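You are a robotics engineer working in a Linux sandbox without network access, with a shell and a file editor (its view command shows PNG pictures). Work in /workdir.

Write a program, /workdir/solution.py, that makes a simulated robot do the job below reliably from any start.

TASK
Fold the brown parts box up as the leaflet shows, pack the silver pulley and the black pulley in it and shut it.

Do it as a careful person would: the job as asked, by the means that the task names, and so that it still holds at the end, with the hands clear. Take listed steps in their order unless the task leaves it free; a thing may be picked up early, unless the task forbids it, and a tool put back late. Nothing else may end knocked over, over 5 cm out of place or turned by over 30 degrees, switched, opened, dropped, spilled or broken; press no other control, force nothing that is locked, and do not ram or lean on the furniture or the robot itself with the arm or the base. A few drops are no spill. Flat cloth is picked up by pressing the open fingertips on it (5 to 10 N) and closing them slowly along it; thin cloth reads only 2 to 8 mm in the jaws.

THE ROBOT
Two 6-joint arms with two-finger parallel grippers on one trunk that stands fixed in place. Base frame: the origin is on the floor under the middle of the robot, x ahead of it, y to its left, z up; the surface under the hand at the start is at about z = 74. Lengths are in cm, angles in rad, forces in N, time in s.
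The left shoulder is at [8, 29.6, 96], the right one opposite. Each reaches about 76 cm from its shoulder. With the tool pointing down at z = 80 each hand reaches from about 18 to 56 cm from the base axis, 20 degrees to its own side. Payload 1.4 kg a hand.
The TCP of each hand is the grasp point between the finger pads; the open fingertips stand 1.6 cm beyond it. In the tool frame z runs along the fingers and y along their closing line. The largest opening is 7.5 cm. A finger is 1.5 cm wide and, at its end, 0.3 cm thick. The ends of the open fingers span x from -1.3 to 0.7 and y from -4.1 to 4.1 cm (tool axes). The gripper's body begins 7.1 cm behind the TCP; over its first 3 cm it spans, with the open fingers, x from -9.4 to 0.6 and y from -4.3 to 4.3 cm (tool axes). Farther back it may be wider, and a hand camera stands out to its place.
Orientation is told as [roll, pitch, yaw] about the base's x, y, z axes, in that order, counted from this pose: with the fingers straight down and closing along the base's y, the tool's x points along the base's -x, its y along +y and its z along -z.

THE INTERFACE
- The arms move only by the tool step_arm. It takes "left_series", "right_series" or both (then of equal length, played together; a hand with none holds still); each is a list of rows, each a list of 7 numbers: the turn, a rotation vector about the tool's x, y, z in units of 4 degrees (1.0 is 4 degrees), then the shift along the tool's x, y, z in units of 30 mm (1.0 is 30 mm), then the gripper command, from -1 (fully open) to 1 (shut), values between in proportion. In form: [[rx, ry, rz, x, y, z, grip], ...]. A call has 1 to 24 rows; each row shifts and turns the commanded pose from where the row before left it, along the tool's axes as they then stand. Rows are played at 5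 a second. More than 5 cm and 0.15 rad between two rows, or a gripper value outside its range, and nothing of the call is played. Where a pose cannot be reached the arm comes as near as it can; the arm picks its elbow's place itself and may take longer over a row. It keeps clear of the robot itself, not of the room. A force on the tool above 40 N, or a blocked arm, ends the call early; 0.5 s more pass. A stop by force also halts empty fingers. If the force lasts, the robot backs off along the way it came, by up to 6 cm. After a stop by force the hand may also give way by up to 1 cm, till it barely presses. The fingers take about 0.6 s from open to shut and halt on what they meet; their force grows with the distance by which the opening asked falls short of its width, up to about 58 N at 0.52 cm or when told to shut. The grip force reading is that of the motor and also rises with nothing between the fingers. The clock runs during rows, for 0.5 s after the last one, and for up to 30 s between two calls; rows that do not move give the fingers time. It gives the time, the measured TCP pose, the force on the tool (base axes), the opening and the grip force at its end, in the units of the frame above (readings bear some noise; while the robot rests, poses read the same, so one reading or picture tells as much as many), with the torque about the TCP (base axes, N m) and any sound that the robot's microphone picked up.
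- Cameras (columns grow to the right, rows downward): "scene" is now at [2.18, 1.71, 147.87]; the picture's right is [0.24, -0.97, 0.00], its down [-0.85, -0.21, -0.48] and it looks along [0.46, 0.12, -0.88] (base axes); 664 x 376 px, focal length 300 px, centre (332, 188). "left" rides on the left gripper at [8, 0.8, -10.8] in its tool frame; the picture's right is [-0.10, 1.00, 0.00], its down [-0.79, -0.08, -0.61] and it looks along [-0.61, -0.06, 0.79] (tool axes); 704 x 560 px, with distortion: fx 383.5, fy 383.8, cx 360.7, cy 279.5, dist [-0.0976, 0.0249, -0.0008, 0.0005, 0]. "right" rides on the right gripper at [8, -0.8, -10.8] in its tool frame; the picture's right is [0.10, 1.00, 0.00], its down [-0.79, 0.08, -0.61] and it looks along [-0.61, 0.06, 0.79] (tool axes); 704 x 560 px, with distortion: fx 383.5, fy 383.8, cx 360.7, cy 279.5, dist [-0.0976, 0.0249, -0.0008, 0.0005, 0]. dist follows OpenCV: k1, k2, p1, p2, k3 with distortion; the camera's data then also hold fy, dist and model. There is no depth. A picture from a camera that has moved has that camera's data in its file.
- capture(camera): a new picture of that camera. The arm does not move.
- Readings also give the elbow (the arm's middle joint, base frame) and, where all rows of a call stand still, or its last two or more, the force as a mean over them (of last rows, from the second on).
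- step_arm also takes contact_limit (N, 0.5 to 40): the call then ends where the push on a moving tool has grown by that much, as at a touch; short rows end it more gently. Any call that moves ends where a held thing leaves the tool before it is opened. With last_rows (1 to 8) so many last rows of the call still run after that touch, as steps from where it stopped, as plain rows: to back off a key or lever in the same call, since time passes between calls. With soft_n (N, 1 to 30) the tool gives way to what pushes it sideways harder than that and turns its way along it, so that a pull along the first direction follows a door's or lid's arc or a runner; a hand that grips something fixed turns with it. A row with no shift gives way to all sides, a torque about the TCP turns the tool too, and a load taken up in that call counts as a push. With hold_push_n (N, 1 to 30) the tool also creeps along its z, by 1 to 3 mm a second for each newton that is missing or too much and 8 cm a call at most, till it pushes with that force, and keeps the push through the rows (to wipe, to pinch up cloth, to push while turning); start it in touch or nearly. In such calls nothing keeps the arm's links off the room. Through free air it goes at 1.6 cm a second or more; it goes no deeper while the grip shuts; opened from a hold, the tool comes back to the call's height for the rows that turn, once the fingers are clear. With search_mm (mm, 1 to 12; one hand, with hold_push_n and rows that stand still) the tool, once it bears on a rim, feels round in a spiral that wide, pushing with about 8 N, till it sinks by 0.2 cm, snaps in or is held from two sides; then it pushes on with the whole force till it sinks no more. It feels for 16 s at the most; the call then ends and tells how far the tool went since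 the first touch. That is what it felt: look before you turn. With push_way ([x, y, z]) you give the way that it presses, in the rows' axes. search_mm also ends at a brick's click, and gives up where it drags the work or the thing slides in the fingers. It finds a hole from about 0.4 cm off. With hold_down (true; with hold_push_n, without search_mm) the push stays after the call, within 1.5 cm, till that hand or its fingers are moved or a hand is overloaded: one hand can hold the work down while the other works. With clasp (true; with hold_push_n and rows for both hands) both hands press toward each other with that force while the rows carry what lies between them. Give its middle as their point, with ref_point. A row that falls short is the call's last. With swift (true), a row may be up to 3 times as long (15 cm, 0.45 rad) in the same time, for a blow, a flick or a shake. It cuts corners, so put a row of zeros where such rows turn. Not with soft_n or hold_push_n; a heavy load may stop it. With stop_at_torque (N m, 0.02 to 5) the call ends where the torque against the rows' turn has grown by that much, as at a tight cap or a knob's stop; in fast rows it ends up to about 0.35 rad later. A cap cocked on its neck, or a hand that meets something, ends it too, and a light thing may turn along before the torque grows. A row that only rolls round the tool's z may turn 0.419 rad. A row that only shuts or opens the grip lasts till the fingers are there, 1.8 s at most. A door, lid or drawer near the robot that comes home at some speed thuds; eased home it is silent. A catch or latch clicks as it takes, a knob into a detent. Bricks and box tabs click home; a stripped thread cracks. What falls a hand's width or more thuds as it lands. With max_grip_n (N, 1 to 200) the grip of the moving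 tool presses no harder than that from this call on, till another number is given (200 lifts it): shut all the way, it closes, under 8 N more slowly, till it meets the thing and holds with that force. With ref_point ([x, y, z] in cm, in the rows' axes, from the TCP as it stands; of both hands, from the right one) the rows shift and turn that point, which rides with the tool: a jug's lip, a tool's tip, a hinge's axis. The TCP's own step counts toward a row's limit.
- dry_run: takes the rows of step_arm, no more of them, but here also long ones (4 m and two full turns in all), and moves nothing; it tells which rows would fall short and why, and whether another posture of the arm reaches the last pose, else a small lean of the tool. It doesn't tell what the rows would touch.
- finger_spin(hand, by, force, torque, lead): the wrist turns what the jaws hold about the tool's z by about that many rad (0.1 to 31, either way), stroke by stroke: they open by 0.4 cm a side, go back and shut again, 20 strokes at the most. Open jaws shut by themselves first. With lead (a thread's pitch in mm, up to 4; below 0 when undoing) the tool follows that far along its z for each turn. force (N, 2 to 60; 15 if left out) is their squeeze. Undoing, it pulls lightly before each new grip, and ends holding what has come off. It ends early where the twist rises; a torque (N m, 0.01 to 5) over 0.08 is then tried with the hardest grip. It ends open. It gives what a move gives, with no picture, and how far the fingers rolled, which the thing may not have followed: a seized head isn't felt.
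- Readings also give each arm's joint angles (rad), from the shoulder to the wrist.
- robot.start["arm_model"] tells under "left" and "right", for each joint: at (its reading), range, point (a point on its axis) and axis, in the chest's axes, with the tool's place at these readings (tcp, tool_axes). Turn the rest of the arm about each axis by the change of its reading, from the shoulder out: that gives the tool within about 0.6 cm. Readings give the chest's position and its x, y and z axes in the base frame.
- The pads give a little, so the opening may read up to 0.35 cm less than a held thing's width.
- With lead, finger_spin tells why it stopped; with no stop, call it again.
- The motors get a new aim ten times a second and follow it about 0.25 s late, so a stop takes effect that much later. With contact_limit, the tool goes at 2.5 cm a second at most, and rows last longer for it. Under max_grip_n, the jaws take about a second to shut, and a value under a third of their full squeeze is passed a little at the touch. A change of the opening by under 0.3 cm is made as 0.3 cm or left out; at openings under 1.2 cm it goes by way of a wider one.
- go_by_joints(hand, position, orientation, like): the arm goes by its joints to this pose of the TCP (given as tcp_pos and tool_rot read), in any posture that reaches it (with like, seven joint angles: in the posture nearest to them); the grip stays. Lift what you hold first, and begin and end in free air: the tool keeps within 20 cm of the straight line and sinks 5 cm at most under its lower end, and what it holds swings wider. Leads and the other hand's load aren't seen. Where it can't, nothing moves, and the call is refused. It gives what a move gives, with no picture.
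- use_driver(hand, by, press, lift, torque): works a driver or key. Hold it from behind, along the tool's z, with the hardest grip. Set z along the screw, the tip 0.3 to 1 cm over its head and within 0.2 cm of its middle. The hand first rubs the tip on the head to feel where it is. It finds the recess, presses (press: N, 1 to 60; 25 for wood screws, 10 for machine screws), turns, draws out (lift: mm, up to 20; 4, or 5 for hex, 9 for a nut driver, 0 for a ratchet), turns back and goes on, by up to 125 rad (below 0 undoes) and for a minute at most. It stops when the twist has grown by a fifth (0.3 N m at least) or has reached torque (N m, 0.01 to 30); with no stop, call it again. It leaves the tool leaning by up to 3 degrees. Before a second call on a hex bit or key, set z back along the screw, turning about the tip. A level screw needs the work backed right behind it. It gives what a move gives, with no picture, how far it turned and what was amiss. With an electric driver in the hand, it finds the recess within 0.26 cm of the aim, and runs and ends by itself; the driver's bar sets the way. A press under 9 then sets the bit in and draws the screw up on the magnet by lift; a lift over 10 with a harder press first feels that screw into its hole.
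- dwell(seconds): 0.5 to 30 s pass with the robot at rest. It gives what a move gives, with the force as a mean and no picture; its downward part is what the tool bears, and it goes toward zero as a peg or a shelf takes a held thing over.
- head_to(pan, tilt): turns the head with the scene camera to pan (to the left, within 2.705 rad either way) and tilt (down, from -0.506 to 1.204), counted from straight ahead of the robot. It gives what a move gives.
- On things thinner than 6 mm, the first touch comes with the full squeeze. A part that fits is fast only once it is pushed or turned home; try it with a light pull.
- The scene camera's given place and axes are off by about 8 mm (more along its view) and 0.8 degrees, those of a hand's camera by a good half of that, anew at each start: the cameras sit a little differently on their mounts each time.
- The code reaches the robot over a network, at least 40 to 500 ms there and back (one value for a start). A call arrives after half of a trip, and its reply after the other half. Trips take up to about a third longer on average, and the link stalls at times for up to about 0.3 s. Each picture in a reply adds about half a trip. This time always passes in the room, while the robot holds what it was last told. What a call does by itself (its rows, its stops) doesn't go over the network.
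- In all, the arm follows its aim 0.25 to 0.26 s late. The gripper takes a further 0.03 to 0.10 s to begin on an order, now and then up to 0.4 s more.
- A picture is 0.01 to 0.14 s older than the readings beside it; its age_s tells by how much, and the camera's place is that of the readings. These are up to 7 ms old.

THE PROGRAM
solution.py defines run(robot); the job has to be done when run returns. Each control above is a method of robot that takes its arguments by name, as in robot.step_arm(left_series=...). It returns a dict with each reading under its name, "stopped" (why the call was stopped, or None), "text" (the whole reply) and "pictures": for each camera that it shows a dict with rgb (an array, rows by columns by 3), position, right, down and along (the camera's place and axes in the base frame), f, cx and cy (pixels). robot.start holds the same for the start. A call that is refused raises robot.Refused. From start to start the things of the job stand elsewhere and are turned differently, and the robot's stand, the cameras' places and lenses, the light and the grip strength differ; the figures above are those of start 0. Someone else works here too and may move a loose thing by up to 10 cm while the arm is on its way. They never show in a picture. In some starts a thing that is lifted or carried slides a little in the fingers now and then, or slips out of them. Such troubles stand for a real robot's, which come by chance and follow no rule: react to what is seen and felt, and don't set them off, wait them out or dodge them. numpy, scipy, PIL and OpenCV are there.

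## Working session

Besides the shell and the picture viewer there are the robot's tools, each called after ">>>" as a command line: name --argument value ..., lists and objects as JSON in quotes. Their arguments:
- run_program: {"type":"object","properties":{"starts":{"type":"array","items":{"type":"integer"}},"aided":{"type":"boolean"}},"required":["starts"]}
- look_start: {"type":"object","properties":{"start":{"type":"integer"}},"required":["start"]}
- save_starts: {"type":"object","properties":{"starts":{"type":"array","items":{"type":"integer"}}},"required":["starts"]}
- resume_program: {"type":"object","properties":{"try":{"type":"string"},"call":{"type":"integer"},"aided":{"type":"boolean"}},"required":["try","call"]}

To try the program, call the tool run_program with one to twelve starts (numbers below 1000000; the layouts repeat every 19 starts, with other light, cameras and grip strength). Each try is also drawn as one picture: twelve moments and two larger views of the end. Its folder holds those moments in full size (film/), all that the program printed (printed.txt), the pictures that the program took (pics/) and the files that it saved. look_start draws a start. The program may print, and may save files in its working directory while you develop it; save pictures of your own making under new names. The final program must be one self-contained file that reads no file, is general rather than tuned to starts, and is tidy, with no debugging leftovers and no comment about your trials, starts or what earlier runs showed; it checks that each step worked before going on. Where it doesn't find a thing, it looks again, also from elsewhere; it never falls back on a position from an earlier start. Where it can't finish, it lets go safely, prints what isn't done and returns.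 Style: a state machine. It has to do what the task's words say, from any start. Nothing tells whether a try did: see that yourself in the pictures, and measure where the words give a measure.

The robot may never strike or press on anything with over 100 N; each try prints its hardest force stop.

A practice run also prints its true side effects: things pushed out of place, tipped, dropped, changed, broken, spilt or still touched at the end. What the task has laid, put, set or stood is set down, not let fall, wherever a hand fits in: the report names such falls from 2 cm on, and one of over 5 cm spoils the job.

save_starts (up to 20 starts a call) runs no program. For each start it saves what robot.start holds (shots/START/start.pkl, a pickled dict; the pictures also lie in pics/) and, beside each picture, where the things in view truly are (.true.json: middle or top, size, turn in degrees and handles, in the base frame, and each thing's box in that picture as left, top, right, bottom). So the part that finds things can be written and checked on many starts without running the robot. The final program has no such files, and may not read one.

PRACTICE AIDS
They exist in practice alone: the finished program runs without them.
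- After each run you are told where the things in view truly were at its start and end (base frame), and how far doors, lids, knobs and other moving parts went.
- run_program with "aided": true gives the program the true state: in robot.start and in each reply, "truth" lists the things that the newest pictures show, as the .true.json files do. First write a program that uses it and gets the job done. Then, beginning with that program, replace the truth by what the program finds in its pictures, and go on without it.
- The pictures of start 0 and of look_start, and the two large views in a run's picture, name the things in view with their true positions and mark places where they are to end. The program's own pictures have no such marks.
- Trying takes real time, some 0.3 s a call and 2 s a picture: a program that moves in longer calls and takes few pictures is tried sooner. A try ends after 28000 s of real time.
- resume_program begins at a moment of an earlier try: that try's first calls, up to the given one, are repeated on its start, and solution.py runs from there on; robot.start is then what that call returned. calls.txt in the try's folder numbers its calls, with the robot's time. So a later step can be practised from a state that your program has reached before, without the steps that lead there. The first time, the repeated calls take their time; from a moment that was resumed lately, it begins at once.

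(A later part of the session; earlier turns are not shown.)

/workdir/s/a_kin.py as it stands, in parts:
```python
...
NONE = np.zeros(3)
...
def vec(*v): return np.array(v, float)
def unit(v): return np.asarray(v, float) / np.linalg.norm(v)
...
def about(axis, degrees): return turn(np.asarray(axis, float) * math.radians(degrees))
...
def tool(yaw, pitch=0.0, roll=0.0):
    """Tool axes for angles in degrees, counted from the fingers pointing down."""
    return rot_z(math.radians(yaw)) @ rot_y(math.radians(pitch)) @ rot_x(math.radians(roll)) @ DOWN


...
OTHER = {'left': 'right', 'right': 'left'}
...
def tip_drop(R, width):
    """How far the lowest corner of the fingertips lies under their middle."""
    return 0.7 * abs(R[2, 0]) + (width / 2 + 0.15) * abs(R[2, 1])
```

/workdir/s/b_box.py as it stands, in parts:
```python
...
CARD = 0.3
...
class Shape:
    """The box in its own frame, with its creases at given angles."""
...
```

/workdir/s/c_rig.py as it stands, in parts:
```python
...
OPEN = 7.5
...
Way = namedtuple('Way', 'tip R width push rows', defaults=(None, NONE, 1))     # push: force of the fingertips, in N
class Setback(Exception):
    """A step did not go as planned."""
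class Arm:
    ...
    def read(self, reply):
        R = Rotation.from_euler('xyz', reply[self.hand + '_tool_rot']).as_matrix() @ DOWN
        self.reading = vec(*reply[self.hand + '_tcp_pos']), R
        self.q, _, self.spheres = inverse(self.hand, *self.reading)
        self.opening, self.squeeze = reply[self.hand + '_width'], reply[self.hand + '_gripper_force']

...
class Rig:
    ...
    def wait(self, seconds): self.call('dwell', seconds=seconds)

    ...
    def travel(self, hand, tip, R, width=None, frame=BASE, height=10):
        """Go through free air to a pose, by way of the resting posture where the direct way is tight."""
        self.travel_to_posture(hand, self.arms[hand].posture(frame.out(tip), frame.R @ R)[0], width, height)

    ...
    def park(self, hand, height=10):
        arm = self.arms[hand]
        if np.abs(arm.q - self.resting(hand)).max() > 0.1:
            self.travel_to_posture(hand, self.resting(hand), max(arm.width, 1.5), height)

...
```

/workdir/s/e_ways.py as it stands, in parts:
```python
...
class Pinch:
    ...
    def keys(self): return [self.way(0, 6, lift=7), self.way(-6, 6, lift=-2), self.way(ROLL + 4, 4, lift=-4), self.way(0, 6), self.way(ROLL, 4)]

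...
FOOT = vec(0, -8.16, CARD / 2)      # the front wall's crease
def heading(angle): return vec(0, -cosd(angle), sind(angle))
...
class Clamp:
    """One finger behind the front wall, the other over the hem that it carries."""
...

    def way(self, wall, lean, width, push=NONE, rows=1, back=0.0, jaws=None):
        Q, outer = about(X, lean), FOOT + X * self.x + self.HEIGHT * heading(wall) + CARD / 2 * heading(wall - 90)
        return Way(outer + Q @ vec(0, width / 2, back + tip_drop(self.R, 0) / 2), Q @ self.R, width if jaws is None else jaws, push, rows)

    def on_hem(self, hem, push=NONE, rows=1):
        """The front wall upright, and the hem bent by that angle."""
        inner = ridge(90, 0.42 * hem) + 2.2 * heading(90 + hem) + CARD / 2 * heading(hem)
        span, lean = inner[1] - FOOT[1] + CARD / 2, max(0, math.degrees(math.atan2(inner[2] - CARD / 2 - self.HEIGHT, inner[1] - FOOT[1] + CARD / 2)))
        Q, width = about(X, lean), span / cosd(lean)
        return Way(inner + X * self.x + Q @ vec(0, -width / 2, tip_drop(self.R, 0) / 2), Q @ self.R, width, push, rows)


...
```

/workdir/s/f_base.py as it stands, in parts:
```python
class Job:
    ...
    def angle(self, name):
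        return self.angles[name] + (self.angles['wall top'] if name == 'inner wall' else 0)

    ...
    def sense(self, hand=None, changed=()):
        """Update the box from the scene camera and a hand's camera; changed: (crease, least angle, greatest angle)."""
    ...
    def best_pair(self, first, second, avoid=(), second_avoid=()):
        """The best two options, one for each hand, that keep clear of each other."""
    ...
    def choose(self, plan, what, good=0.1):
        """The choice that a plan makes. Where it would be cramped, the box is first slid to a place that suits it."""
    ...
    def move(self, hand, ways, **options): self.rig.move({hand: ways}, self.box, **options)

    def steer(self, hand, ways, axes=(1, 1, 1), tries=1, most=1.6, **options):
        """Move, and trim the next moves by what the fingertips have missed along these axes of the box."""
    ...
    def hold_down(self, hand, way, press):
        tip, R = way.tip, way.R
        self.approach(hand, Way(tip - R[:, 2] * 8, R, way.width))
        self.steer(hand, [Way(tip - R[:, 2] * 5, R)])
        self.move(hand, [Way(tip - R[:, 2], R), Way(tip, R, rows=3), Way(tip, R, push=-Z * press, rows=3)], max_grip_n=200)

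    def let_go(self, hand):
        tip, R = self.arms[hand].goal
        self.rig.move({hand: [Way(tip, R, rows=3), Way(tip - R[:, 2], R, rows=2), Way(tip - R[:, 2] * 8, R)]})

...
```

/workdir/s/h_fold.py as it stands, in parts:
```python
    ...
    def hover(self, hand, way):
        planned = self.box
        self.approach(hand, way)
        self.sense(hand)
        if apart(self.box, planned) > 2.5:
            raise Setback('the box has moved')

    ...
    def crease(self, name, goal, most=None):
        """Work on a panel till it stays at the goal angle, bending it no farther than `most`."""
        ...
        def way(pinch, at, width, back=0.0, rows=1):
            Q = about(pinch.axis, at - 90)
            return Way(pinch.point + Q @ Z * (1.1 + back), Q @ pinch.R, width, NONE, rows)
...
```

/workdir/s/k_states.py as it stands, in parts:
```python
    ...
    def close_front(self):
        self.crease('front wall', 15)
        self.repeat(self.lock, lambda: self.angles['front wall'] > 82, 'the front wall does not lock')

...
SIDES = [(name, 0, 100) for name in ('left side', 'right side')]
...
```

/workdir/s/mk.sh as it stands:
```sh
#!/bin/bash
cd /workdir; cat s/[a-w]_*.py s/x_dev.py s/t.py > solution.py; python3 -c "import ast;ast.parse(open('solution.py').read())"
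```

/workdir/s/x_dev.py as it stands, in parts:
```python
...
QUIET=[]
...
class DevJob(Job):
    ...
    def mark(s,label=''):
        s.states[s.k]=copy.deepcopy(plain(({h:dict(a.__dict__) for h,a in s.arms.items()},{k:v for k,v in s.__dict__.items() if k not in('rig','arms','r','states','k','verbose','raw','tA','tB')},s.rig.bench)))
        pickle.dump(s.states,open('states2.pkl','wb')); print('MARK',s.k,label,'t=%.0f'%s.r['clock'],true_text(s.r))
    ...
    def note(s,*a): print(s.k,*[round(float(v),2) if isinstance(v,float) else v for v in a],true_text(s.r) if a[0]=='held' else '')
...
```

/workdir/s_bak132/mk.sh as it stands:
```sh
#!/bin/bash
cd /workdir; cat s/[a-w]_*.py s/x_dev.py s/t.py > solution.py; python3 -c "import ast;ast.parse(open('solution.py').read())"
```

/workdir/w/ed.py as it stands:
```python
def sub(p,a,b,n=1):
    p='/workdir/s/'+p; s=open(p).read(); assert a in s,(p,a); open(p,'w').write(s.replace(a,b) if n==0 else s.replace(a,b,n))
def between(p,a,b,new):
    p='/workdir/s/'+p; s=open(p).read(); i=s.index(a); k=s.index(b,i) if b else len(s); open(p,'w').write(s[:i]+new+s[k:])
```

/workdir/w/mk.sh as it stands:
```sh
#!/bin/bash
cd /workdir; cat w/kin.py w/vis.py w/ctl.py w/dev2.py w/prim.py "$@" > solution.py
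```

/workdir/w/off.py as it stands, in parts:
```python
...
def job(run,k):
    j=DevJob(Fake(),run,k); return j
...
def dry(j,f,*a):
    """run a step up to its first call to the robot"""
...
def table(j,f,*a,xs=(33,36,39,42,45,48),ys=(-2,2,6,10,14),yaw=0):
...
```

```bash
cd /workdir && cat > /tmp/e.py <<'E'
exec(open('/workdir/w/ed.py').read())
between('f_base.py',"    def pick_with_holder(","    # ---- basic moves",'''    @staticmethod
    def holds(spots):
        """Options for holding the box down with open fingers on one of the spots."""
        return [(hand, [Way(vec(*spot, CARD + tip_drop(R, OPEN)) + off, R, OPEN) for off in (-8 * R[:, 2], NONE, -3 * Z, -4 * R[:, 2])], 0.001 * abs(pitch))
                for yaw in range(0, 360, 30) for pitch in (-28, -14, 0, 12, 24) for R in [tool(yaw, pitch)] for spot in spots for hand in SIGN]

    def pick_with_holder(self, options, spots, what, avoid=(), good=0.05):
        """The best option together with a pose in which the other hand holds the box down."""
        holds, rims = self.holds(spots), Shape(self.angles).rims()
        i, j = self.choose(lambda: self.best_pair(options, holds, avoid, rims), what, good)
        return i, (holds[j][0], holds[j][1][1])

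''')
between('h_fold.py',"    def lock(self):",None,'''    def plan_lock(self):
        """A clamp for the front wall, and how the other hand first holds the box and then presses on the wall top."""
        wall, rims = self.angles['front wall'], Shape(self.angles).rims()
        clamps = [Clamp(hand, yaw, pitch, x) for hand in SIGN for yaw in (0, 180) for pitch in (-30, -20, -10, 12, 24) for x in (-5, -3, 3, 5)]
        options = [(c.hand, [c.way(wall - 15, 50, OPEN, back=6), c.way(90, 50, 5), c.way(90, 0, 1), c.way(90, 0, 1, back=-3)], 0.0) for c in clamps]
        presses = [(hand, [Way(vec(x, -7.6, z + tip_drop(R, 0)), R, 0.0) for z in (8, 2.5)], 0.001 * lean)
                   for hand in SIGN for R, lean in upright_tools((0, 14, 28)) for x in (-7, -5, 5, 7)]
        worth, choice = self.best_pair([(hand, keys[2:], 0.0) for hand, keys, _ in options], presses)
        if choice is None:
            return worth, None
        clamp = clamps[choice[0]]
        holds = self.holds([(clamp.x * share, y) for share in (0, 0.5) for y in (0, 3.5, 11, 15)])
        worth2, held = self.best_pair([options[choice[0]]], holds, (), rims)
        return min(worth, worth2), held and (clamp, holds[held[1]][1][1], presses[choice[1]][1][0])

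    def lock(self):
        """Stand the front wall up and roll the hem down over the ears with one hand. The other holds the box down
        meanwhile, and then presses on the wall top till the tabs click into their slots."""
        clamp, hold, over = self.choose(self.plan_lock, 'the front wall', 0.08)
        hand, presser, arm = clamp.hand, OTHER[clamp.hand], self.arms[clamp.hand]
        wall, hem, clicks = self.angles['front wall'], self.angle('inner wall'), self.rig.clicks
        self.note('clamp', hand, clamp.x, clamp.R[:, 0], hold.tip, hold.R[:, 0], over.tip, over.R[:, 2])
        self.rig.park(hand)
        self.hold_down(presser, hold, 22)
        self.hover(hand, clamp.way(wall - 15, 50, OPEN, back=6))
        self.steer(hand, [clamp.way(wall - 15, 50, OPEN, rows=6)], max_grip_n=200)
        for stage in np.array_split(np.linspace(wall, 94, 15), 5):
            self.steer(hand, [clamp.way(a, 50, OPEN, heading(a + 90) * min(5, (a - wall) / 5)) for a in stage])
        self.steer(hand, [clamp.on_hem(hem - 30, Y * 6, 8)])
        self.mark('upright')
        for stage in np.array_split(np.linspace(hem, 176, 15), 5):
            self.steer(hand, [clamp.on_hem(a, Y * 5 - Z * np.interp(a, (hem, hem + 30, 180), (0, 4, 2))) for a in stage], axes=(1, 0.3, 0.6), max_grip_n=15)
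            if arm.opening > arm.width + 1.2:
                raise Setback('the hem does not go over the ears')
        shut = clamp.on_hem(180, Y * 2 - Z * 5, 6)._replace(width=0)
        self.steer(hand, [shut], axes=(1, 1, 0))
        self.mark('clamped')
        self.let_go(presser)
        self.rig.travel(presser, over.tip, over.R, 0.0, self.box, 8)
        self.steer(presser, [over._replace(tip=over.tip - Z * 2.6, rows=5)], tries=2, max_grip_n=200)
        top = over._replace(tip=over.tip - Z * 4)
        for force in (8, 18, 25, 29):
            self.move(presser, [top._replace(push=-unit(Z - top.R[:, 2] * [0.4, 0.4, 0]) * force, rows=5)])
        self.rig.wait(4)
        self.mark('pressed')
        self.move(presser, [top._replace(rows=5), over])
        self.move(hand, [shut._replace(push=NONE, width=arm.opening + 2)], max_grip_n=200)
        self.move(hand, [clamp.way(90, 0, arm.opening + 1, back=7)])
        self.angles.update(dict.fromkeys(('front wall', 'wall top', 'inner wall', 'left front ear', 'right front ear', 'left side', 'right side'), 90))
        self.rig.park(presser)
        self.sense(hand, SIDES if self.rig.clicks >= clicks + 2 else SIDES + [('front wall', 10, 100), ('inner wall', 20, 100), ('wall top', 20, 100)])
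''')
E
python3 /tmp/e.py && cat > s/t.py <<'E'
def run(robot):
    j=DevJob(robot,'136_start7',424); j.verbose=True; QUIET.extend(['LBE','RBE'])
    j.lock(); j.mark('locked')
E
sh s/mk.sh && cat > w/e.py <<'E'
exec(open('/workdir/w/off.py').read())
j=job('136_start7',424)
table(j,'lock',xs=(34,37,40,43,46),ys=(2,6,10),yaw=0)
dry(job('136_start7',424),'lock')
E
cd w && python3 e.py
```

```text
lock () yaw 0
2 [ -inf  -inf -0.    0.02  -inf]
6 [ -inf  -inf -0.    0.12 -0.07]
10 [-inf -inf 0.02 0.12 0.03]
424 worth the front wall 0.17 
424 clamp right -5 [-0.87  0.   -0.5 ] [ 0.  11.   0.3] [-1.  0.  0.] [ 7.   -7.6   8.32] [-0.   -0.47 -0.88] 
  0.3s
```

>>> resume_program --try "136_start7" --call 424 --aided true

```text
start 7: the program crashed; ended at 1074 s after 8 calls; force stops 1, the hardest at 40 N; side effects: pk box roll is still touched; picture: runs/137_start7/film.png
truly, at the start (base frame, cm): brown parts box middle [42.1, 16.7, 74.1], turned 5.0 degrees; silver pulley middle [63.1, -7.9, 75.3], turned -171.0 degrees; brown parts box inside top [42.1, 16.8, 74.3], turned 5.0 degrees; black pulley middle [42.4, -9.2, 75.3], turned -85.0 degrees; brown parts box left back ear middle [30.3, 25.7, 74.1], turned to 0.0 degrees (shut 90.0, open 0.0); brown parts box left side middle [31.1, 15.7, 74.1], turned to 0.0 degrees (shut 90.0, open 0.0); brown parts box back wall middle [41.3, 26.8, 74.1], turned to -0.0 degrees (shut 90.0, open 0.0); brown parts box left lid wing middle [30.3, 35.7, 74.1], turned to 0.0 degrees (shut 90.0, open 0.0); brown parts box lid middle [40.5, 36.3, 74.1], turned to 0.0 degrees (shut 90.0, open 0.0); brown parts box left front ear middle [32.0, 5.5, 74.1], turned to 0.0 degrees (shut 90.0, open 0.0); brown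 parts box front wall middle [43.0, 6.6, 74.1], turned to -0.0 degrees (shut 90.0, open 0.0); brown parts box right back ear middle [52.3, 27.6, 74.1], turned to 0.0 degrees (shut 90.0, open 0.0); brown parts box wall top middle [43.2, 4.3, 74.1], turned to 0.0 degrees (shut 90.0, open 0.0); brown parts box right side middle [53.2, 17.6, 74.1], turned to 0.0 degrees (shut 90.0, open 0.0); brown parts box inner wall middle [43.4, 2.1, 74.1], turned to 0.0 degrees (shut 90.0, open 0.0); brown parts box right lid wing middle [50.6, 37.4, 74.1], turned to 0.0 degrees (shut 90.0, open 0.0)
truly, at the end (base frame, cm): brown parts box middle [43.0, 9.2, 74.2], turned 7.0 degrees; silver pulley middle [48.7, -24.8, 75.3], turned 176.0 degrees; brown parts box inside top [42.9, 9.4, 74.3], turned 7.0 degrees; black pulley middle [36.5, -24.9, 75.3], turned -84.0 degrees; brown parts box back wall middle [41.8, 19.3, 74.1], turned to -0.0 degrees (shut 90.0, open 0.0); brown parts box left front ear middle [36.7, 0.5, 76.6], turned to 86.1 degrees (shut 90.0, open 0.0); brown parts box inner wall middle [44.3, -2.7, 77.2], turned to 84.8 degrees (shut 90.0, open 0.0); brown parts box wall top middle [44.4, -3.0, 75.2], turned to 7.7 degrees (shut 90.0, open 0.0); brown parts box front wall middle [44.1, -0.8, 74.6], turned to 14.3 degrees (shut 90.0, open 0.0); brown parts box left back ear middle [34.7, 16.3, 76.5], turned to 86.6 degrees (shut 90.0, open 0.0); brown parts box right back ear middle [49.8, 17.7, 76.7], turned to 94.0 degrees (shut 90.0, open 0.0); brown parts box lid middle [40.7, 28.8, 74.1], turned to 0.0 degrees (shut 90.0, open 0.0); brown parts box left side middle [33.5, 8.1, 76.1], turned to 77.6 degrees (shut 90.0, open 0.0); brown parts box left lid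 wing middle [30.6, 27.9, 74.2], turned to 0.1 degrees (shut 90.0, open 0.0); brown parts box right front ear middle [51.3, 2.3, 76.8], turned to 89.1 degrees (shut 90.0, open 0.0); brown parts box right lid wing middle [50.8, 30.2, 74.2], turned to 0.1 degrees (shut 90.0, open 0.0)
truly, parts that move: brown parts box left back ear turns from 90 (shut) to 0 (open) degrees: 0 at the start, 0 to 87.1 on the way, 86.6 at the end; brown parts box left side turns from 90 (shut) to 0 (open) degrees: 0 at the start, 0 to 77.6 on the way, 77.6 at the end; brown parts box back wall turns from 90 (shut) to 0 (open) degrees: -0 at the start, -0.1 to -0 on the way, -0 at the end; brown parts box left lid wing turns from 90 (shut) to 0 (open) degrees: 0 at the start, 0 to 0.1 on the way, 0.1 at the end; brown parts box lid turns from 90 (shut) to 0 (open) degrees: 0 at the start, 0 to 0 on the way, 0 at the end; brown parts box left front ear turns from 90 (shut) to 0 (open) degrees: 0 at the start, 0 to 86.5 on the way, 86.1 at the end; brown parts box front wall turns from 90 (shut) to 0 (open) degrees: -0 at the start, -0.1 to 34.6 on the way, 14.3 at the end; brown parts box right back ear turns from 90 (shut) to 0 (open) degrees: 0 at the start, 0 to 94.5 on the way, 94 at the end
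Traceback (most recent call last):
  File "solution.py", line 1852, in run
    j.lock(); j.mark('locked')
    ~~~~~~^^
  File "solution.py", line 1517, in lock
    self.steer(hand, [clamp.way(wall - 15, 50, OPEN, rows=6)], max_grip_n=200)
    ~~~~~~~~~~^^^^^^^^^^^^^^^^^^^^^^^^^^^^^^^^^^^^^^^^^^^^^^^^^^^^^^^^^^^^^^^^
  File "solution.py", line 1018, in steer
    self.move(hand, ways, **options)
    ~~~~~~~~~^^^^^^^^^^^^^^^^^^^^^^^
  File "solution.py", line 1012, in move
    def move(self, hand, ways, **options): self.rig.move({hand: ways}, self.box, **options)
                                           ~~~~~~~~~~~~~^^^^^^^^^^^^^^^^^^^^^^^^^^^^^^^^^^^
  File "solution.py", line 360, in move
    self.play(tracks, **options)
    ~~~~~~~~~^^^^^^^^^^^^^^^^^^^
  File "solution.py", line 384, in play
    raise Setback(f'the move was cut short ({reply["stopped"] or "out of reach"})')
<run_path>.Setback: the move was cut short (stopped in row 6 (right hand): the force on the tool passed its limit at 40 N (the readings are from after the stop); the commanded pose is now the measured one)
```

```bash
cd /workdir && W=190 w/lg 137
```

```text
== /workdir/runs/137_start7
424 clamp right -5 [-0.87  0.   -0.5 ] [ 0.  11.   0.3] [-1.  0.  0.] [ 7.   -7.6   8.32] [-0.   -0.47 -0.88] 
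  426 l to [ 0.  11.   5.3] err [ 0.19 -0.    0.32] [-0.2 -0.3 -0. ] w7.5/7.5 g0.0 F [ 2. -2.  0.] LS=78 RS=70 LFE=86 RFE=89 FW=15 IW=85 B(43.0,9.2,74.2,7.0,0)
  427 l to [ 0.  11.   0.3] err [-0.1   0.09 -0.46] [ 0.2  0.1 -0.2] w7.5/7.5 g0.1 F [-1. -0. 20.] LS=78 RS=70 LFE=86 RFE=89 FW=15 IW=85 B(43.0,9.2,74.1,7.0,0)
  see 431 right [-0.44 -0.98 -0.05] 323/0.63 413/0.61
   NOTE 432 stopped in row 6 (right hand): the force on the tool passed its limit at 40 N (the readings are from after the stop); the commanded pose is now the measured one
  432 r to [-5.   -8.38  2.9 ] err [ 0.1  -0.87  0.4 ] [-0.2 -0.1 -0.4] w7.5/7.5 g0.0 F [ 1. -1. -0.] LS=78 RS=70 LFE=86 RFE=89 FW=14 WT=8 IW=85 B(43.0,9.2,74.2,7.0,0)
    self.play(tracks, **options)
    ~~~~~~~~~^^^^^^^^^^^^^^^^^^^
  File "solution.py", line 384, in play
    raise Setback(f'the move was cut short ({reply["stopped"] or "out of reach"})')
<run_path>.Setback: the move was cut short (stopped in row 6 (right hand): the force on the tool passed its limit at 40 N (the readings are from after the stop); the commanded pose is now the measured one)
```

```bash
cd /workdir && cat > /tmp/e.py <<'E'
exec(open('/workdir/w/ed.py').read())
between('e_ways.py',"    def way(self, wall, lean, width,","    def on_hem(",'''    def way(self, wall, lean, width, push=NONE, rows=1, back=0.0, height=HEIGHT):
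        """The outer fingertip that high up on the front wall."""
        Q, outer = about(X, lean), FOOT + X * self.x + height * heading(wall) + CARD / 2 * heading(wall - 90)
        return Way(outer + Q @ vec(0, width / 2, back + tip_drop(self.R, 0) / 2), Q @ self.R, width, push, rows)

    def before(self, back=0.0, rows=1):
        """The outer fingertip on the mat, outside the front wall."""
        return self.way(3, 50, OPEN, rows=rows, back=back, height=5.8)

''')
sub('h_fold.py',"[c.way(wall - 15, 50, OPEN, back=6), c.way(90, 50, 5),","[c.before(5), c.way(90, 50, 5),")
sub('h_fold.py',"        wall, rims = self.angles['front wall'], Shape(self.angles).rims()\n","")
sub('h_fold.py',"holds, (), rims)\n        return min(","holds, (), Shape(self.angles).rims())\n        return min(")
between('h_fold.py',"        self.hover(hand, clamp.way(wall - 15, 50, OPEN, back=6))","        self.steer(hand, [clamp.on_hem(hem - 30",'''        self.hover(hand, clamp.before(5))
        self.steer(hand, [clamp.before(1.5, 4)], max_grip_n=200)
        self.move(hand, [clamp.before(0, 4), clamp.way(6, 50, OPEN, Y * 2 - Z * 2, 6, height=3)])
        for stage in np.array_split(np.linspace(max(wall, 22), 94, 15), 5):
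            self.steer(hand, [clamp.way(a, 50, OPEN, heading(a + 90) * min(5, (a - wall + 10) / 5)) for a in stage])
''')
E
python3 /tmp/e.py && sh s/mk.sh && echo ok
```

```text
ok
```

>>> resume_program --try "136_start7" --call 424 --aided true

```text
start 7: the program crashed; ended at 1075 s after 8 calls; force stops 1, the hardest at 40 N; side effects: none; picture: runs/138_start7/film.png
truly, at the start (base frame, cm): brown parts box middle [42.1, 16.7, 74.1], turned 5.0 degrees; silver pulley middle [63.1, -7.9, 75.3], turned -171.0 degrees; brown parts box inside top [42.1, 16.8, 74.3], turned 5.0 degrees; black pulley middle [42.4, -9.2, 75.3], turned -85.0 degrees; brown parts box left back ear middle [30.3, 25.7, 74.1], turned to 0.0 degrees (shut 90.0, open 0.0); brown parts box left side middle [31.1, 15.7, 74.1], turned to 0.0 degrees (shut 90.0, open 0.0); brown parts box back wall middle [41.3, 26.8, 74.1], turned to -0.0 degrees (shut 90.0, open 0.0); brown parts box left lid wing middle [30.3, 35.7, 74.1], turned to 0.0 degrees (shut 90.0, open 0.0); brown parts box lid middle [40.5, 36.3, 74.1], turned to 0.0 degrees (shut 90.0, open 0.0); brown parts box left front ear middle [32.0, 5.5, 74.1], turned to 0.0 degrees (shut 90.0, open 0.0); brown parts box front wall middle [43.0, 6.6, 74.1], turned to -0.0 degrees (shut 90.0, open 0.0); brown parts box right back ear middle [52.3, 27.6, 74.1], turned to 0.0 degrees (shut 90.0, open 0.0); brown parts box wall top middle [43.2, 4.3, 74.1], turned to 0.0 degrees (shut 90.0, open 0.0); brown parts box right side middle [53.2, 17.6, 74.1], turned to 0.0 degrees (shut 90.0, open 0.0); brown parts box inner wall middle [43.4, 2.1, 74.1], turned to 0.0 degrees (shut 90.0, open 0.0); brown parts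 box right lid wing middle [50.6, 37.4, 74.1], turned to 0.0 degrees (shut 90.0, open 0.0)
truly, at the end (base frame, cm): brown parts box middle [43.0, 9.2, 74.2], turned 7.0 degrees; silver pulley middle [48.7, -24.8, 75.3], turned 176.0 degrees; brown parts box inside top [42.9, 9.4, 74.3], turned 7.0 degrees; black pulley middle [36.5, -24.9, 75.3], turned -84.0 degrees; brown parts box back wall middle [41.8, 19.3, 74.2], turned to -0.0 degrees (shut 90.0, open 0.0); brown parts box left front ear middle [36.7, 0.4, 76.6], turned to 86.1 degrees (shut 90.0, open 0.0); brown parts box inner wall middle [44.3, -2.7, 77.3], turned to 84.8 degrees (shut 90.0, open 0.0); brown parts box wall top middle [44.4, -3.0, 75.3], turned to 7.7 degrees (shut 90.0, open 0.0); brown parts box front wall middle [44.1, -0.8, 74.7], turned to 15.1 degrees (shut 90.0, open 0.0); brown parts box left back ear middle [34.7, 16.3, 76.5], turned to 86.6 degrees (shut 90.0, open 0.0); brown parts box right back ear middle [49.8, 17.7, 76.7], turned to 94.0 degrees (shut 90.0, open 0.0); brown parts box lid middle [40.7, 28.8, 74.1], turned to 0.0 degrees (shut 90.0, open 0.0); brown parts box left side middle [33.4, 8.1, 76.1], turned to 77.6 degrees (shut 90.0, open 0.0); brown parts box left lid wing middle [30.6, 27.9, 74.2], turned to 0.1 degrees (shut 90.0, open 0.0); brown parts box right lid wing middle [50.8, 30.2, 74.2], turned to 0.1 degrees (shut 90.0, open 0.0); brown parts box right front ear middle [51.3, 2.3, 76.8], turned to 89.1 degrees (shut 90.0, open 0.0)
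truly, parts that move: brown parts box left back ear turns from 90 (shut) to 0 (open) degrees: 0 at the start, 0 to 86.6 on the way, 86.6 at the end; brown parts box left side turns from 90 (shut) to 0 (open) degrees: 0 at the start, 0 to 77.6 on the way, 77.6 at the end; brown parts box back wall turns from 90 (shut) to 0 (open) degrees: -0 at the start, -0 to -0 on the way, -0 at the end; brown parts box left lid wing turns from 90 (shut) to 0 (open) degrees: 0 at the start, 0 to 0.1 on the way, 0.1 at the end; brown parts box lid turns from 90 (shut) to 0 (open) degrees: 0 at the start, 0 to 0 on the way, 0 at the end; brown parts box left front ear turns from 90 (shut) to 0 (open) degrees: 0 at the start, 0 to 86.1 on the way, 86.1 at the end; brown parts box front wall turns from 90 (shut) to 0 (open) degrees: -0 at the start, -0 to 15.1 on the way, 15.1 at the end; brown parts box right back ear turns from 90 (shut) to 0 (open) degrees: 0 at the start, 0 to 94 on the way, 94 at the end
Traceback (most recent call last):
  File "solution.py", line 1857, in run
    j.lock(); j.mark('locked')
    ~~~~~~^^
  File "solution.py", line 1522, in lock
    self.move(hand, [clamp.before(0, 4), clamp.way(6, 50, OPEN, Y * 2 - Z * 2, 6, height=3)])
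    ~~~~~~~~~^^^^^^^^^^^^^^^^^^^^^^^^^^^^^^^^^^^^^^^^^^^^^^^^^^^^^^^^^^^^^^^^^^^^^^^^^^^^^^^^
  File "solution.py", line 1017, in move
    def move(self, hand, ways, **options): self.rig.move({hand: ways}, self.box, **options)
                                           ~~~~~~~~~~~~~^^^^^^^^^^^^^^^^^^^^^^^^^^^^^^^^^^^
  File "solution.py", line 360, in move
    self.play(tracks, **options)
    ~~~~~~~~~^^^^^^^^^^^^^^^^^^^
  File "solution.py", line 384, in play
    raise Setback(f'the move was cut short ({reply["stopped"] or "out of reach"})')
<run_path>.Setback: the move was cut short (stopped in row 9 (right hand): the force on the tool passed its limit at 40 N (the readings are from after the stop); the commanded pose is now the measured one)
```

```bash
cd /workdir && W=190 w/lg 138
```

```text
== /workdir/runs/138_start7
424 clamp right -5 [-0.87  0.   -0.5 ] [ 0.  11.   0.3] [-1.  0.  0.] [ 7.   -7.6   8.32] [-0.   -0.47 -0.88] 
  426 l to [ 0.  11.   5.3] err [0.16 0.03 0.32] [-0.2 -0.3 -0.2] w7.5/7.5 g0.0 F [-3.  1.  1.] LS=78 RS=70 FW=15 IW=85 B(43.0,9.2,74.2,7.0,0)
  427 l to [ 0.  11.   0.3] err [-0.05  0.06 -0.45] [ 0.2 -0.1 -0.2] w7.5/7.5 g0.1 F [ 2.  0. 20.] LS=78 RS=70 FW=15 IW=85 B(43.0,9.2,74.1,7.0,0)
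  see 430 right [-0.36 -1.24 -0.01] 284/0.61 417/0.61 BAD LBE 92 true 87
  431 r to [ -5.   -12.83   4.25] err [ 0.07 -0.29  0.23] [-0.1 -0.1 -0. ] w7.5/7.5 g0.1 F [-1. -2.  1.] LS=78 RS=70 LFE=86 FW=15 WT=8 IW=85 B(43.0,9.2,74.1,7.0,0)
   NOTE 432 stopped in row 9 (right hand): the force on the tool passed its limit at 40 N (the readings are from after the stop); the commanded pose is now the measured one
  432 r to [-5.   -8.88  3.3 ] err [-0.12 -1.59 -0.04] [ 0.1  0.4 -0.3] w7.5/7.5 g0.0 F [ 1. -0. -0.] LS=78 LFE=86 RFE=89 FW=15 WT=8 IW=85 B(43.0,9.2,74.2,7.0,0)
    self.play(tracks, **options)
    ~~~~~~~~~^^^^^^^^^^^^^^^^^^^
  File "solution.py", line 384, in play
    raise Setback(f'the move was cut short ({reply["stopped"] or "out of reach"})')
<run_path>.Setback: the move was cut short (stopped in row 9 (right hand): the force on the tool passed its limit at 40 N (the readings are from after the stop); the commanded pose is now the measured one)
```

```bash
cd /workdir && cat > /tmp/e.py <<'E'
exec(open('/workdir/w/ed.py').read())
sub('e_ways.py','"""The outer fingertip on the mat, outside the front wall."""\n        return self.way(3, 50,','"""The outer fingertip just over the mat, outside the front wall."""\n        return self.way(12, 50,')
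sub('h_fold.py',"        self.move(hand, [clamp.before(0, 4), clamp.way(6, 50, OPEN, Y * 2 - Z * 2, 6, height=3)])\n","        self.steer(hand, [clamp.before(0, 3)])\n        self.move(hand, [clamp.way(25, 50, OPEN, rows=5, height=3)])\n")
sub('h_fold.py',"np.linspace(max(wall, 22), 94, 15)","np.linspace(max(wall, 30), 94, 15)")
sub('k_states.py',"self.crease('front wall', 15)","self.crease('front wall', 27)")
E
python3 /tmp/e.py && cat > s/t.py <<'E'
def run(robot):
    j=DevJob(robot,'136_start7',424); j.verbose=True; QUIET.extend(['LBE','RBE'])
    j.crease('front wall',27)
    j.lock(); j.mark('locked')
E
sh s/mk.sh && echo ok
```

```text
ok
```

>>> resume_program --try "136_start7" --call 424 --aided true

```text
start 7: the program crashed; ended at 1150 s after 38 calls; force stops 0; side effects: pk box is still touched; pk box front is still touched; pk box roll is still touched; pk box inner is still touched; picture: runs/139_start7/film.png
truly, at the start (base frame, cm): brown parts box middle [42.1, 16.7, 74.1], turned 5.0 degrees; silver pulley middle [63.1, -7.9, 75.3], turned -171.0 degrees; brown parts box inside top [42.1, 16.8, 74.3], turned 5.0 degrees; black pulley middle [42.4, -9.2, 75.3], turned -85.0 degrees; brown parts box left back ear middle [30.3, 25.7, 74.1], turned to 0.0 degrees (shut 90.0, open 0.0); brown parts box left side middle [31.1, 15.7, 74.1], turned to 0.0 degrees (shut 90.0, open 0.0); brown parts box back wall middle [41.3, 26.8, 74.1], turned to -0.0 degrees (shut 90.0, open 0.0); brown parts box left lid wing middle [30.3, 35.7, 74.1], turned to 0.0 degrees (shut 90.0, open 0.0); brown parts box lid middle [40.5, 36.3, 74.1], turned to 0.0 degrees (shut 90.0, open 0.0); brown parts box left front ear middle [32.0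, 5.5, 74.1], turned to 0.0 degrees (shut 90.0, open 0.0); brown parts box front wall middle [43.0, 6.6, 74.1], turned to -0.0 degrees (shut 90.0, open 0.0); brown parts box right back ear middle [52.3, 27.6, 74.1], turned to 0.0 degrees (shut 90.0, open 0.0); brown parts box wall top middle [43.2, 4.3, 74.1], turned to 0.0 degrees (shut 90.0, open 0.0); brown parts box right side middle [53.2, 17.6, 74.1], turned to 0.0 degrees (shut 90.0, open 0.0); brown parts box inner wall middle [43.4, 2.1, 74.1], turned to 0.0 degrees (shut 90.0, open 0.0); brown parts box right lid wing middle [50.6, 37.4, 74.1], turned to 0.0 degrees (shut 90.0, open 0.0)
truly, at the end (base frame, cm): brown parts box middle [42.3, 11.7, 74.6], turned 2.0 degrees; silver pulley middle [48.7, -24.8, 75.3], turned 176.0 degrees; brown parts box inside top [42.2, 11.9, 74.7], turned 2.0 degrees; black pulley middle [36.5, -24.9, 75.3], turned -84.0 degrees; brown parts box back wall middle [41.8, 21.8, 74.1], turned to 3.0 degrees (shut 90.0, open 0.0); brown parts box left front ear middle [35.4, 5.0, 76.9], turned to 120.1 degrees (shut 90.0, open 0.0); brown parts box inner wall middle [42.5, 4.5, 79.1], turned to 110.5 degrees (shut 90.0, open 0.0); brown parts box wall top middle [42.6, 2.7, 79.1], turned to 4.9 degrees (shut 90.0, open 0.0); brown parts box front wall middle [42.6, 3.1, 76.9], turned to 73.9 degrees (shut 90.0, open 0.0); brown parts box left back ear middle [35.0, 19.5, 76.1], turned to 86.3 degrees (shut 90.0, open 0.0); brown parts box right back ear middle [48.8, 19.8, 76.0], turned to 93.7 degrees (shut 90.0, open 0.0); brown parts box left side middle [33.1, 11.5, 76.5], turned to 89.1 degrees (shut 90.0, open 0.0); brown parts box lid middle [41.5, 31.4, 74.2], turned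 to -0.0 degrees (shut 90.0, open 0.0); brown parts box left lid wing middle [31.3, 31.3, 74.2], turned to 0.1 degrees (shut 90.0, open 0.0); brown parts box right lid wing middle [51.6, 32.1, 74.2], turned to 0.1 degrees (shut 90.0, open 0.0); brown parts box right side middle [51.3, 12.2, 76.5], turned to 92.5 degrees (shut 90.0, open 0.0)
truly, parts that move: brown parts box left back ear turns from 90 (shut) to 0 (open) degrees: 0 at the start, 0 to 86.6 on the way, 86.3 at the end; brown parts box left side turns from 90 (shut) to 0 (open) degrees: 0 at the start, 0 to 89.1 on the way, 89.1 at the end; brown parts box back wall turns from 90 (shut) to 0 (open) degrees: -0 at the start, -0 to 3 on the way, 3 at the end; brown parts box left lid wing turns from 90 (shut) to 0 (open) degrees: 0 at the start, 0 to 0.1 on the way, 0.1 at the end; brown parts box lid turns from 90 (shut) to 0 (open) degrees: 0 at the start, -0.1 to 0 on the way, -0 at the end; brown parts box left front ear turns from 90 (shut) to 0 (open) degrees: 0 at the start, 0 to 120.6 on the way, 120.1 at the end; brown parts box front wall turns from 90 (shut) to 0 (open) degrees: -0 at the start, -0 to 73.9 on the way, 73.9 at the end; brown parts box right back ear turns from 90 (shut) to 0 (open) degrees: 0 at the start, 0 to 94 on the way, 93.7 at the end
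Traceback (most recent call last):
  File "solution.py", line 1859, in run
    j.lock(); j.mark('locked')
    ~~~~~~^^
  File "solution.py", line 1531, in lock
    raise Setback('the hem does not go over the ears')
<run_path>.Setback: the hem does not go over the ears
```

```bash
cd /workdir && W=190 w/lg 139
```

```text
== /workdir/runs/139_start7
424 pinch front wall left [-3.   -8.16  0.3 ] 0.0 
  see 427 left [-0.18 -0.83 -0.05] 366/0.38 264/0.64 BAD LBE 92 true 87 BAD WT 2 true 8 BAD IW 79 true 85
  428 l to [-3.   -9.35  0.35] err [-0.03  0.22 -0.6 ] [ 1.9 -1.1 -0. ] w7.5/7.5 g0.1 F [-1. -2. 20.] LS=78 RS=70 LFE=86 RFE=89 FW=15 WT=8 IW=85 B(43.0,9.2,74.1,7.0,0)
  429 l to [-3.   -9.03  0.35] err [-0.04  0.14 -0.58] [ 1.6 -1.1 -0.3] w7.0/0.0 g7.7 F [ 1. -4. 21.] LS=78 RS=70 LFE=86 RFE=89 FW=16 WT=8 IW=85 B(43.0,9.2,74.1,6.0,0)
  430 l to [-3.   -9.2   0.71] err [-0.05  0.36 -0.58] [ 2.3 -1.2 -0.2] w6.7/0.0 g9.5 F [ 1. -4. 20.] LS=78 RS=70 LFE=86 RFE=89 FW=24 WT=10 IW=85 B(43.0,9.3,74.1,6.0,0)
  431 l to [-3.   -9.    0.91] err [-0.06  0.23 -0.58] [ 2.1 -1.4 -0.3] w6.1/0.0 g7.5 F [-2. -2. 19.] LS=78 RS=70 LFE=86 RFE=89 FW=30 WT=10 IW=85 B(43.0,9.5,74.1,6.0,0)
  432 l to [-3.   -8.66  1.05] err [-0.14  0.09 -0.6 ] [ 1.7 -1.1 -0.2] w5.7/0.0 g5.7 F [ 0. -5. 20.] LS=78 RS=70 LFE=86 RFE=89 FW=34 WT=10 IW=85 B(43.0,9.7,74.1,6.0,0)
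  433 l to [-3.   -8.41  1.18] err [-0.23 -0.06 -0.6 ] [ 1.6 -0.7 -0.3] w5.3/0.0 g6.9 F [ 0. -4. 19.] LS=78 RS=70 LFE=86 RFE=89 FW=38 WT=10 IW=85 B(43.0,9.8,74.1,6.0,0)
  434 l to [-3.   -8.2   1.29] err [-0.13 -0.22 -0.52] [ 1.2 -0.8 -0.3] w5.0/0.0 g8.0 F [-0. -3. 20.] LS=78 RS=70 LFE=86 RFE=89 FW=42 WT=11 IW=85 B(43.0,10.0,74.1,6.0,0)
  435 l to [-3.   -7.97  1.37] err [-0.11 -0.38 -0.39] [ 1.  -0.9 -0.4] w4.9/0.0 g3.7 F [-1. -4. 18.] LS=78 RS=70 LFE=86 RFE=89 FW=47 WT=11 IW=85 B(43.0,10.0,74.1,6.0,0)
  436 l to [-3.   -7.85  1.49] err [-0.06 -0.44 -0.34] [ 0.6 -1.  -0.4] w4.6/0.0 g6.6 F [ 1. -4. 16.] LS=78 RS=70 LFE=86 RFE=89 FW=50 WT=11 IW=85 B(43.0,10.3,74.1,6.0,0)
  437 l to [-3.   -7.64  1.54] err [-0.08 -0.55 -0.22] [ 0.3 -0.8 -0.4] w4.6/0.0 g3.8 F [ 2. -5. 15.] LS=78 RS=70 LFE=86 RFE=89 FW=54 WT=11 IW=85 B(43.0,10.3,74.1,6.0,0)
  438 l to [-3.   -7.54  1.65] err [-0.05 -0.54 -0.26] [ 0.3 -0.8 -0.6] w4.3/0.0 g5.4 F [ 0. -5. 12.] LS=78 RS=70 LFE=86 RFE=89 FW=55 WT=11 IW=85 B(43.0,10.6,74.1,6.0,0)
439 held front wall 4.26 4.6 LS=78 RS=70 LFE=86 RFE=89 FW=55 WT=11 IW=85 B(43.0,10.7,74.1,6.0,0)
  see 442 left [-0.09 -0.91 -0.09] 470/0.37 337/0.52 FW=30 BAD LBE 92 true 86
MARK 442 front wall t=1115 LS=78 RS=70 LFE=86 RFE=89 FW=29 WT=9 IW=85 B(42.9,11.0,74.2,6.0,0)
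442 clamp right -5 [-0.87  0.   -0.5 ] [ 0.  11.   0.3] [-1.  0.  0.] [ 7.   -7.6   8.32] [-0.   -0.47 -0.88] 
  444 l to [-0.  11.   5.3] err [ 0.14 -0.06  0.4 ] [-0.4 -0.2 -0.1] w7.5/7.5 g0.1 F [-0.  0.  1.] LS=78 RS=70 LFE=86 RFE=89 FW=29 B(42.9,11.0,74.2,6.0,0)
  445 l to [-0.  11.   0.3] err [-0.04  0.08 -0.49] [ 0.1 -0.  -0.1] w7.5/7.5 g0.0 F [-1. -1. 20.] LS=78 RS=70 LFE=86 RFE=89 FW=29 B(42.9,11.0,74.1,6.0,0)
  see 448 right [-0.37 -1.01 -0.06] 240/0.49 545/0.56 BAD LBE 92 true 86 BAD LFE 90 true 86
  449 r to [ -5.   -12.74   5.16] err [-0.14 -0.14  0.16] [ 0.2 -0.1 -0. ] w7.5/7.5 g0.1 F [-1. -1.  1.] LS=78 RS=70 LFE=86 RFE=89 FW=29 WT=9 IW=85 B(42.9,11.0,74.1,6.0,0)
  450 r to [ -5.   -11.59   4.19] err [-0.04 -0.08 -0.05] [-0.  -0.1 -0. ] w7.5/7.5 g0.0 F [-1. -1.  3.] LS=78 RS=70 LFE=86 RFE=89 FW=29 WT=9 IW=85 B(42.9,11.0,74.1,6.0,0)
  451 r to [-5.   -8.67  4.27] err [ 0.12 -0.04  0.15] [-0.2 -0.5  0. ] w7.5/7.5 g0.1 F [-2. -0.  1.] LS=78 RS=70 LFE=86 RFE=89 FW=29 WT=9 IW=85 B(42.9,11.0,74.1,6.0,0)
  452 r to [-5.   -7.91  4.61] err [0.36 0.12 0.45] [ 1.  -0.9  0. ] w7.5/7.5 g1.2 F [-1. -4. -2.] LS=78 RS=70 LFE=86 RFE=89 FW=41 WT=9 IW=85 B(42.9,11.0,74.2,6.0,0)
  453 r to [-5.   -7.5   5.05] err [0.37 0.02 0.09] [ 0.7 -1.5 -0.1] w7.5/7.5 g0.8 F [-0. -5. -1.] LS=78 RS=70 LFE=86 RFE=89 FW=46 WT=9 IW=85 B(42.9,11.0,74.2,6.0,0)
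  454 r to [-5.   -7.01  5.37] err [ 0.35 -0.26 -0.13] [ 0.2 -1.8 -0.6] w7.5/7.5 g1.6 F [ 0. -5. -3.] LS=78 RS=70 LFE=86 RFE=89 FW=48 WT=9 IW=85 B(42.9,11.0,74.2,6.0,0)
  455 r to [-5.   -6.45  5.57] err [ 0.24 -0.57 -0.42] [-1.  -2.  -1.5] w7.5/7.5 g2.2 F [-1. -6.  1.] LS=78 RS=70 LFE=86 RFE=89 FW=49 WT=9 IW=85 B(42.9,11.0,74.2,6.0,1)
  456 r to [-5.   -5.86  5.64] err [-0.21 -0.62 -0.85] [-2.3 -0.9 -1.8] w7.5/7.5 g2.3 F [ 0. -5. -2.] LS=78 RS=70 LFE=86 RFE=89 FW=49 WT=9 IW=85 B(42.6,11.2,74.2,5.0,0)
   NOTE 457 stopped in row 8 (right hand): the held thing left the tool; the commanded pose is now the measured one
  457 r to [-5.   -7.3   4.34] err [-1.03 -0.11 -1.2 ] [-4.3  1.6 -1.7] w3.8/3.9 g10.9 F [ 0. -0. -0.] LS=78 RS=71 LFE=86 RFE=90 FW=40 WT=7 IW=110 B(42.2,11.7,74.2,2.0,0)
MARK 459 upright t=1146 LS=78 RS=71 LFE=86 RFE=90 FW=40 WT=6 IW=110 B(42.2,11.7,74.2,2.0,0)
  460 r to [-5.   -7.    3.56] err [-0.86  0.84  0.28] [ 0.7  2.6 -1. ] w3.8/3.2 g11.5 F [-0. -5. -2.] LS=81 RS=75 LFE=112 RFE=122 FW=59 WT=6 IW=110 BW=3 B(42.2,11.7,74.5,2.0,3)
  461 r to [-5.   -7.05  3.21] err [-0.87  1.26  0.23] [ 2.3  3.6 -0.5] w3.9/2.7 g13.9 F [-3. -4.  1.] LS=87 RS=84 LFE=121 RFE=147 FW=69 WT=6 IW=110 BW=2 B(42.2,11.7,74.5,2.0,2)
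  462 r to [-5.   -7.2   2.91] err [-0.76  1.49  0.42] [ 4.2  5.1 -0.8] w3.9/2.3 g18.2 F [-5. -9.  3.] LS=89 RS=92 LFE=120 RFE=163 FW=74 WT=5 IW=110 BW=3 B(42.3,11.7,74.6,2.0,3)
    j.lock(); j.mark('locked')
    ~~~~~~^^
  File "solution.py", line 1531, in lock
    raise Setback('the hem does not go over the ears')
<run_path>.Setback: the hem does not go over the ears
```

```bash
cd /workdir && ls runs/139_start7/film; grep -n "to \[-4" runs/101*/printed.txt | head -20 | cut -c1-150; grep -n "def lock" -A25 runs/101*/solution.py | cut -c1-200 | head -40; cat runs/101*/calls.txt | head -3; tail -20 runs/101*/solution.py | cut -c1-200
```

```text
00_1057s.png
01_1057s.png
02_1057s.png
03_1057s.png
04_1062s.png
05_1062s.png
06_1115s.png
07_1115s.png
08_1130s.png
09_1130s.png
10_1150s.png
11_1150s.png
1:  478 r to [-4.   -7.    3.24] err [0.07 0.11 0.  ] [ 0.8 -0.4  0.2] w2.7 g2.0 FW=91 WT=50 IW=70 B(41.2,9.5,74.1,-3.0,0)
2:  479 r to [-4.   -7.11  3.  ] err [ 0.07  0.12 -0.02] [ 1.1 -0.1  0.2] w2.4 g2.4 FW=91 WT=56 IW=79 B(41.2,9.5,74.1,-3.0,0)
3:  480 r to [-4.   -7.27  2.78] err [ 0.07  0.17 -0.01] [ 1.4 -0.1  0. ] w2.1 g3.2 FW=91 WT=62 IW=85 B(41.2,9.5,74.1,-3.0,0)
4:  481 r to [-4.   -7.5   2.45] err [0.09 0.2  0.33] [ 0.7  0.1 -0.1] w1.7 g4.2 FW=91 WT=64 IW=94 B(41.2,9.5,74.1,-3.0,0)
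6:  482 r to [-4.   -7.77  2.23] err [ 0.18 -0.26  0.56] [-0.5 -0.6 -0.5] w1.1 g3.8 FW=90 WT=68 IW=108 B(41.2,9.4,74.2,-3.0,0)
7:  485 r to [-4.   -7.84  2.2 ] err [ 0.06 -0.06  0.38] [ 0.4 -0.8 -0.3] w0.9 g12.5 FW=90 WT=69 IW=111 B(41.2,9.5,74.1,-3.0,0)
8:  486 r to [-4.   -7.84  2.2 ] err [ 0.04 -0.06  0.37] [ 0.4 -0.8 -0.2] w0.9 g11.5 FW=90 WT=69 IW=111 B(41.2,9.5,74.2,-3.0,0)
26:  498 r to [-4.   -7.84  2.2 ] err [-0.46 -0.09 -0.15] [0.2 0.1 0. ] w2.9 g0.0 FW=89 WT=82 IW=96 B(41.2,9.5,74.2,-4.0,0)
1059:    def lock(self):
1060-        """Stand the front wall up, roll the hem down over the ears and squeeze its tabs into the slots."""
1061-        wall, hem = self.angles['front wall'], self.angle('inner wall')
1062-        clamps = [Clamp(hand, yaw, pitch, x) for hand in SIGN for yaw in (0, 180) for pitch in (-15, 0, 12) for x in (-4, -2, 0, 2, 4)]
1063-        options = [(c.hand, [c.way(wall - 15, 50, OPEN, back=6), c.way(90, 50, 5), c.way(90, 0, 1), c.way(90, 0, 1, back=-3)],
1064-                    0.1 * abs(c.R[2, 0]) + 0.01 * abs(c.x)) for c in clamps]
1065-        shut = Shape({**self.angles, 'front wall': 90})
1066-        i, (holder, hold) = self.pick_with_holder(options, ((0, 4), (0, 5.5), (0, 7)), 'the front wall', holder_avoid=shut.rims())
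1067-        clamp, hand = clamps[i], clamps[i].hand
1068-        self.note('clamp', hand, clamp.x, clamp.R[:, 0], hold.tip, hold.R[:, 0], hold.R[:, 2])
1069-        self.rig.park(hand)
1070-        self.hold_down(holder, hold, 20)
1071-        self.hover(hand, clamp.way(wall - 15, 50, OPEN, back=6))
1072-        self.mark('lock hover'); self.verbose = True
1073-        self.steer(hand, [clamp.way(wall - 15, 50, OPEN, rows=6)], max_grip_n=200)
1074-        for stage in np.array_split(np.linspace(wall, 92, 9), 3):
1075-            self.steer(hand, [clamp.way(a, 50, OPEN, heading(a + 90) * 6 * (a - wall) / (92 - wall)) for a in stage])
1076-        self.steer(hand, [clamp.on_hem(hem - 30, Y * 6, 8)])
1077-        self.mark('upright')
1078-        for stage in np.array_split(np.linspace(hem, 176, 15), 5):
1079-            self.steer(hand, [clamp.on_hem(a, Y * 5 - Z * np.interp(a, (hem, hem + 30, 180), (0, 4, 2))) for a in stage], axes=(1, 0, 0.6), max_grip_n=15)
1080-        self.mark('rolled')
1081-        shut = clamp.on_hem(180)._replace(width=0)
1082-        self.move(hand, [shut._replace(push=Y * 4 - Z * 2, rows=6)])
1083-        for force in (8, 14, 20, 26):
1084-            self.move(hand, [shut._replace(push=Y * 2 - Z * force, rows=5)])
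1 1.7 s step_arm
2 3.5 s step_arm
3 3.7 s capture
    j.steer(hand, [c.on_hem(hem - 30, Y * 6, 8)])
    j.verbose=True
    for k,stage in enumerate(np.array_split(np.linspace(hem, 176, 15), 5)):
        c=Clamp('right',0,max(-30,-15-5*k),-4)
        j.steer(hand, [c.on_hem(a, Y * 5 - Z * np.interp(a, (hem, hem + 30, 180), (0, 4, 2))) for a in stage], axes=(1, 0.3, 0.6), max_grip_n=15)
    j.steer('right',[c.on_hem(180,Y*2-Z*5,6)._replace(width=0)],axes=(1,1,0))
    j.let_go('left'); j.show('right'); j.mark('clamped')
    R=about(X,-28)@tool(300)
    print(R[:,0],R[:,2])
    for t in (vec(7,5,8),vec(7,-3,8),vec(7,-7.5,5)): print(gap_between(j.arms['left'].posture(j.box.out(t),j.box.R@R)[2],j.arms['right'].posture(*j.arms['right'].actual())[2]))
    j.move('left',[Way(vec(7,5,8),R,0.),Way(vec(7,-6,7),R,0.)])
    j.steer('left',[Way(vec(7,-7.3,5.5),R,0.,rows=3)],tries=2); j.mark('over')
    for f in (3,8,14,20,26,30):
        j.move('left',[Way(vec(7,-7.3,4.4),R,0.,-(Z+Y*0.2)*f,4)])
    j.mark('pressed')
    j.rig.wait(3); j.show('left')
    j.move('left',[Way(vec(7,-7.3,4.4),R,0.,rows=4),Way(vec(7,-3,9),R,0.)])
    j.move('right',[c.on_hem(180,NONE,5)._replace(width=3)],max_grip_n=200)
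    j.move('right',[c.way(90,0,4,back=7)])
    j.truth(); j.mark('end')
```

```bash
cd /workdir && cat > /tmp/e.py <<'E'
exec(open('/workdir/w/ed.py').read())
between('h_fold.py',"        for stage in np.array_split(np.linspace(max(wall, 30), 94, 15), 5):","        self.steer(hand, [clamp.on_hem(hem - 30",'''        for stage in np.array_split(np.linspace(35, 100, 15), 5):
            self.steer(hand, [clamp.way(a, max(0, 80 - a), OPEN, heading(a + 90) * min(4, (a - 25) / 5)) for a in stage])
        self.steer(hand, [clamp.way(100, lean, OPEN, Y * 6, height=2.9) for lean in (10, 20, 30, 40, 45)])
''')
E
python3 /tmp/e.py && cat > s/t.py <<'E'
def run(robot):
    j=DevJob(robot,'139_start7',442); j.verbose=True; QUIET.extend(['LBE','RBE'])
    j.lock(); j.mark('locked')
E
sh s/mk.sh && echo ok
```

```text
ok
```

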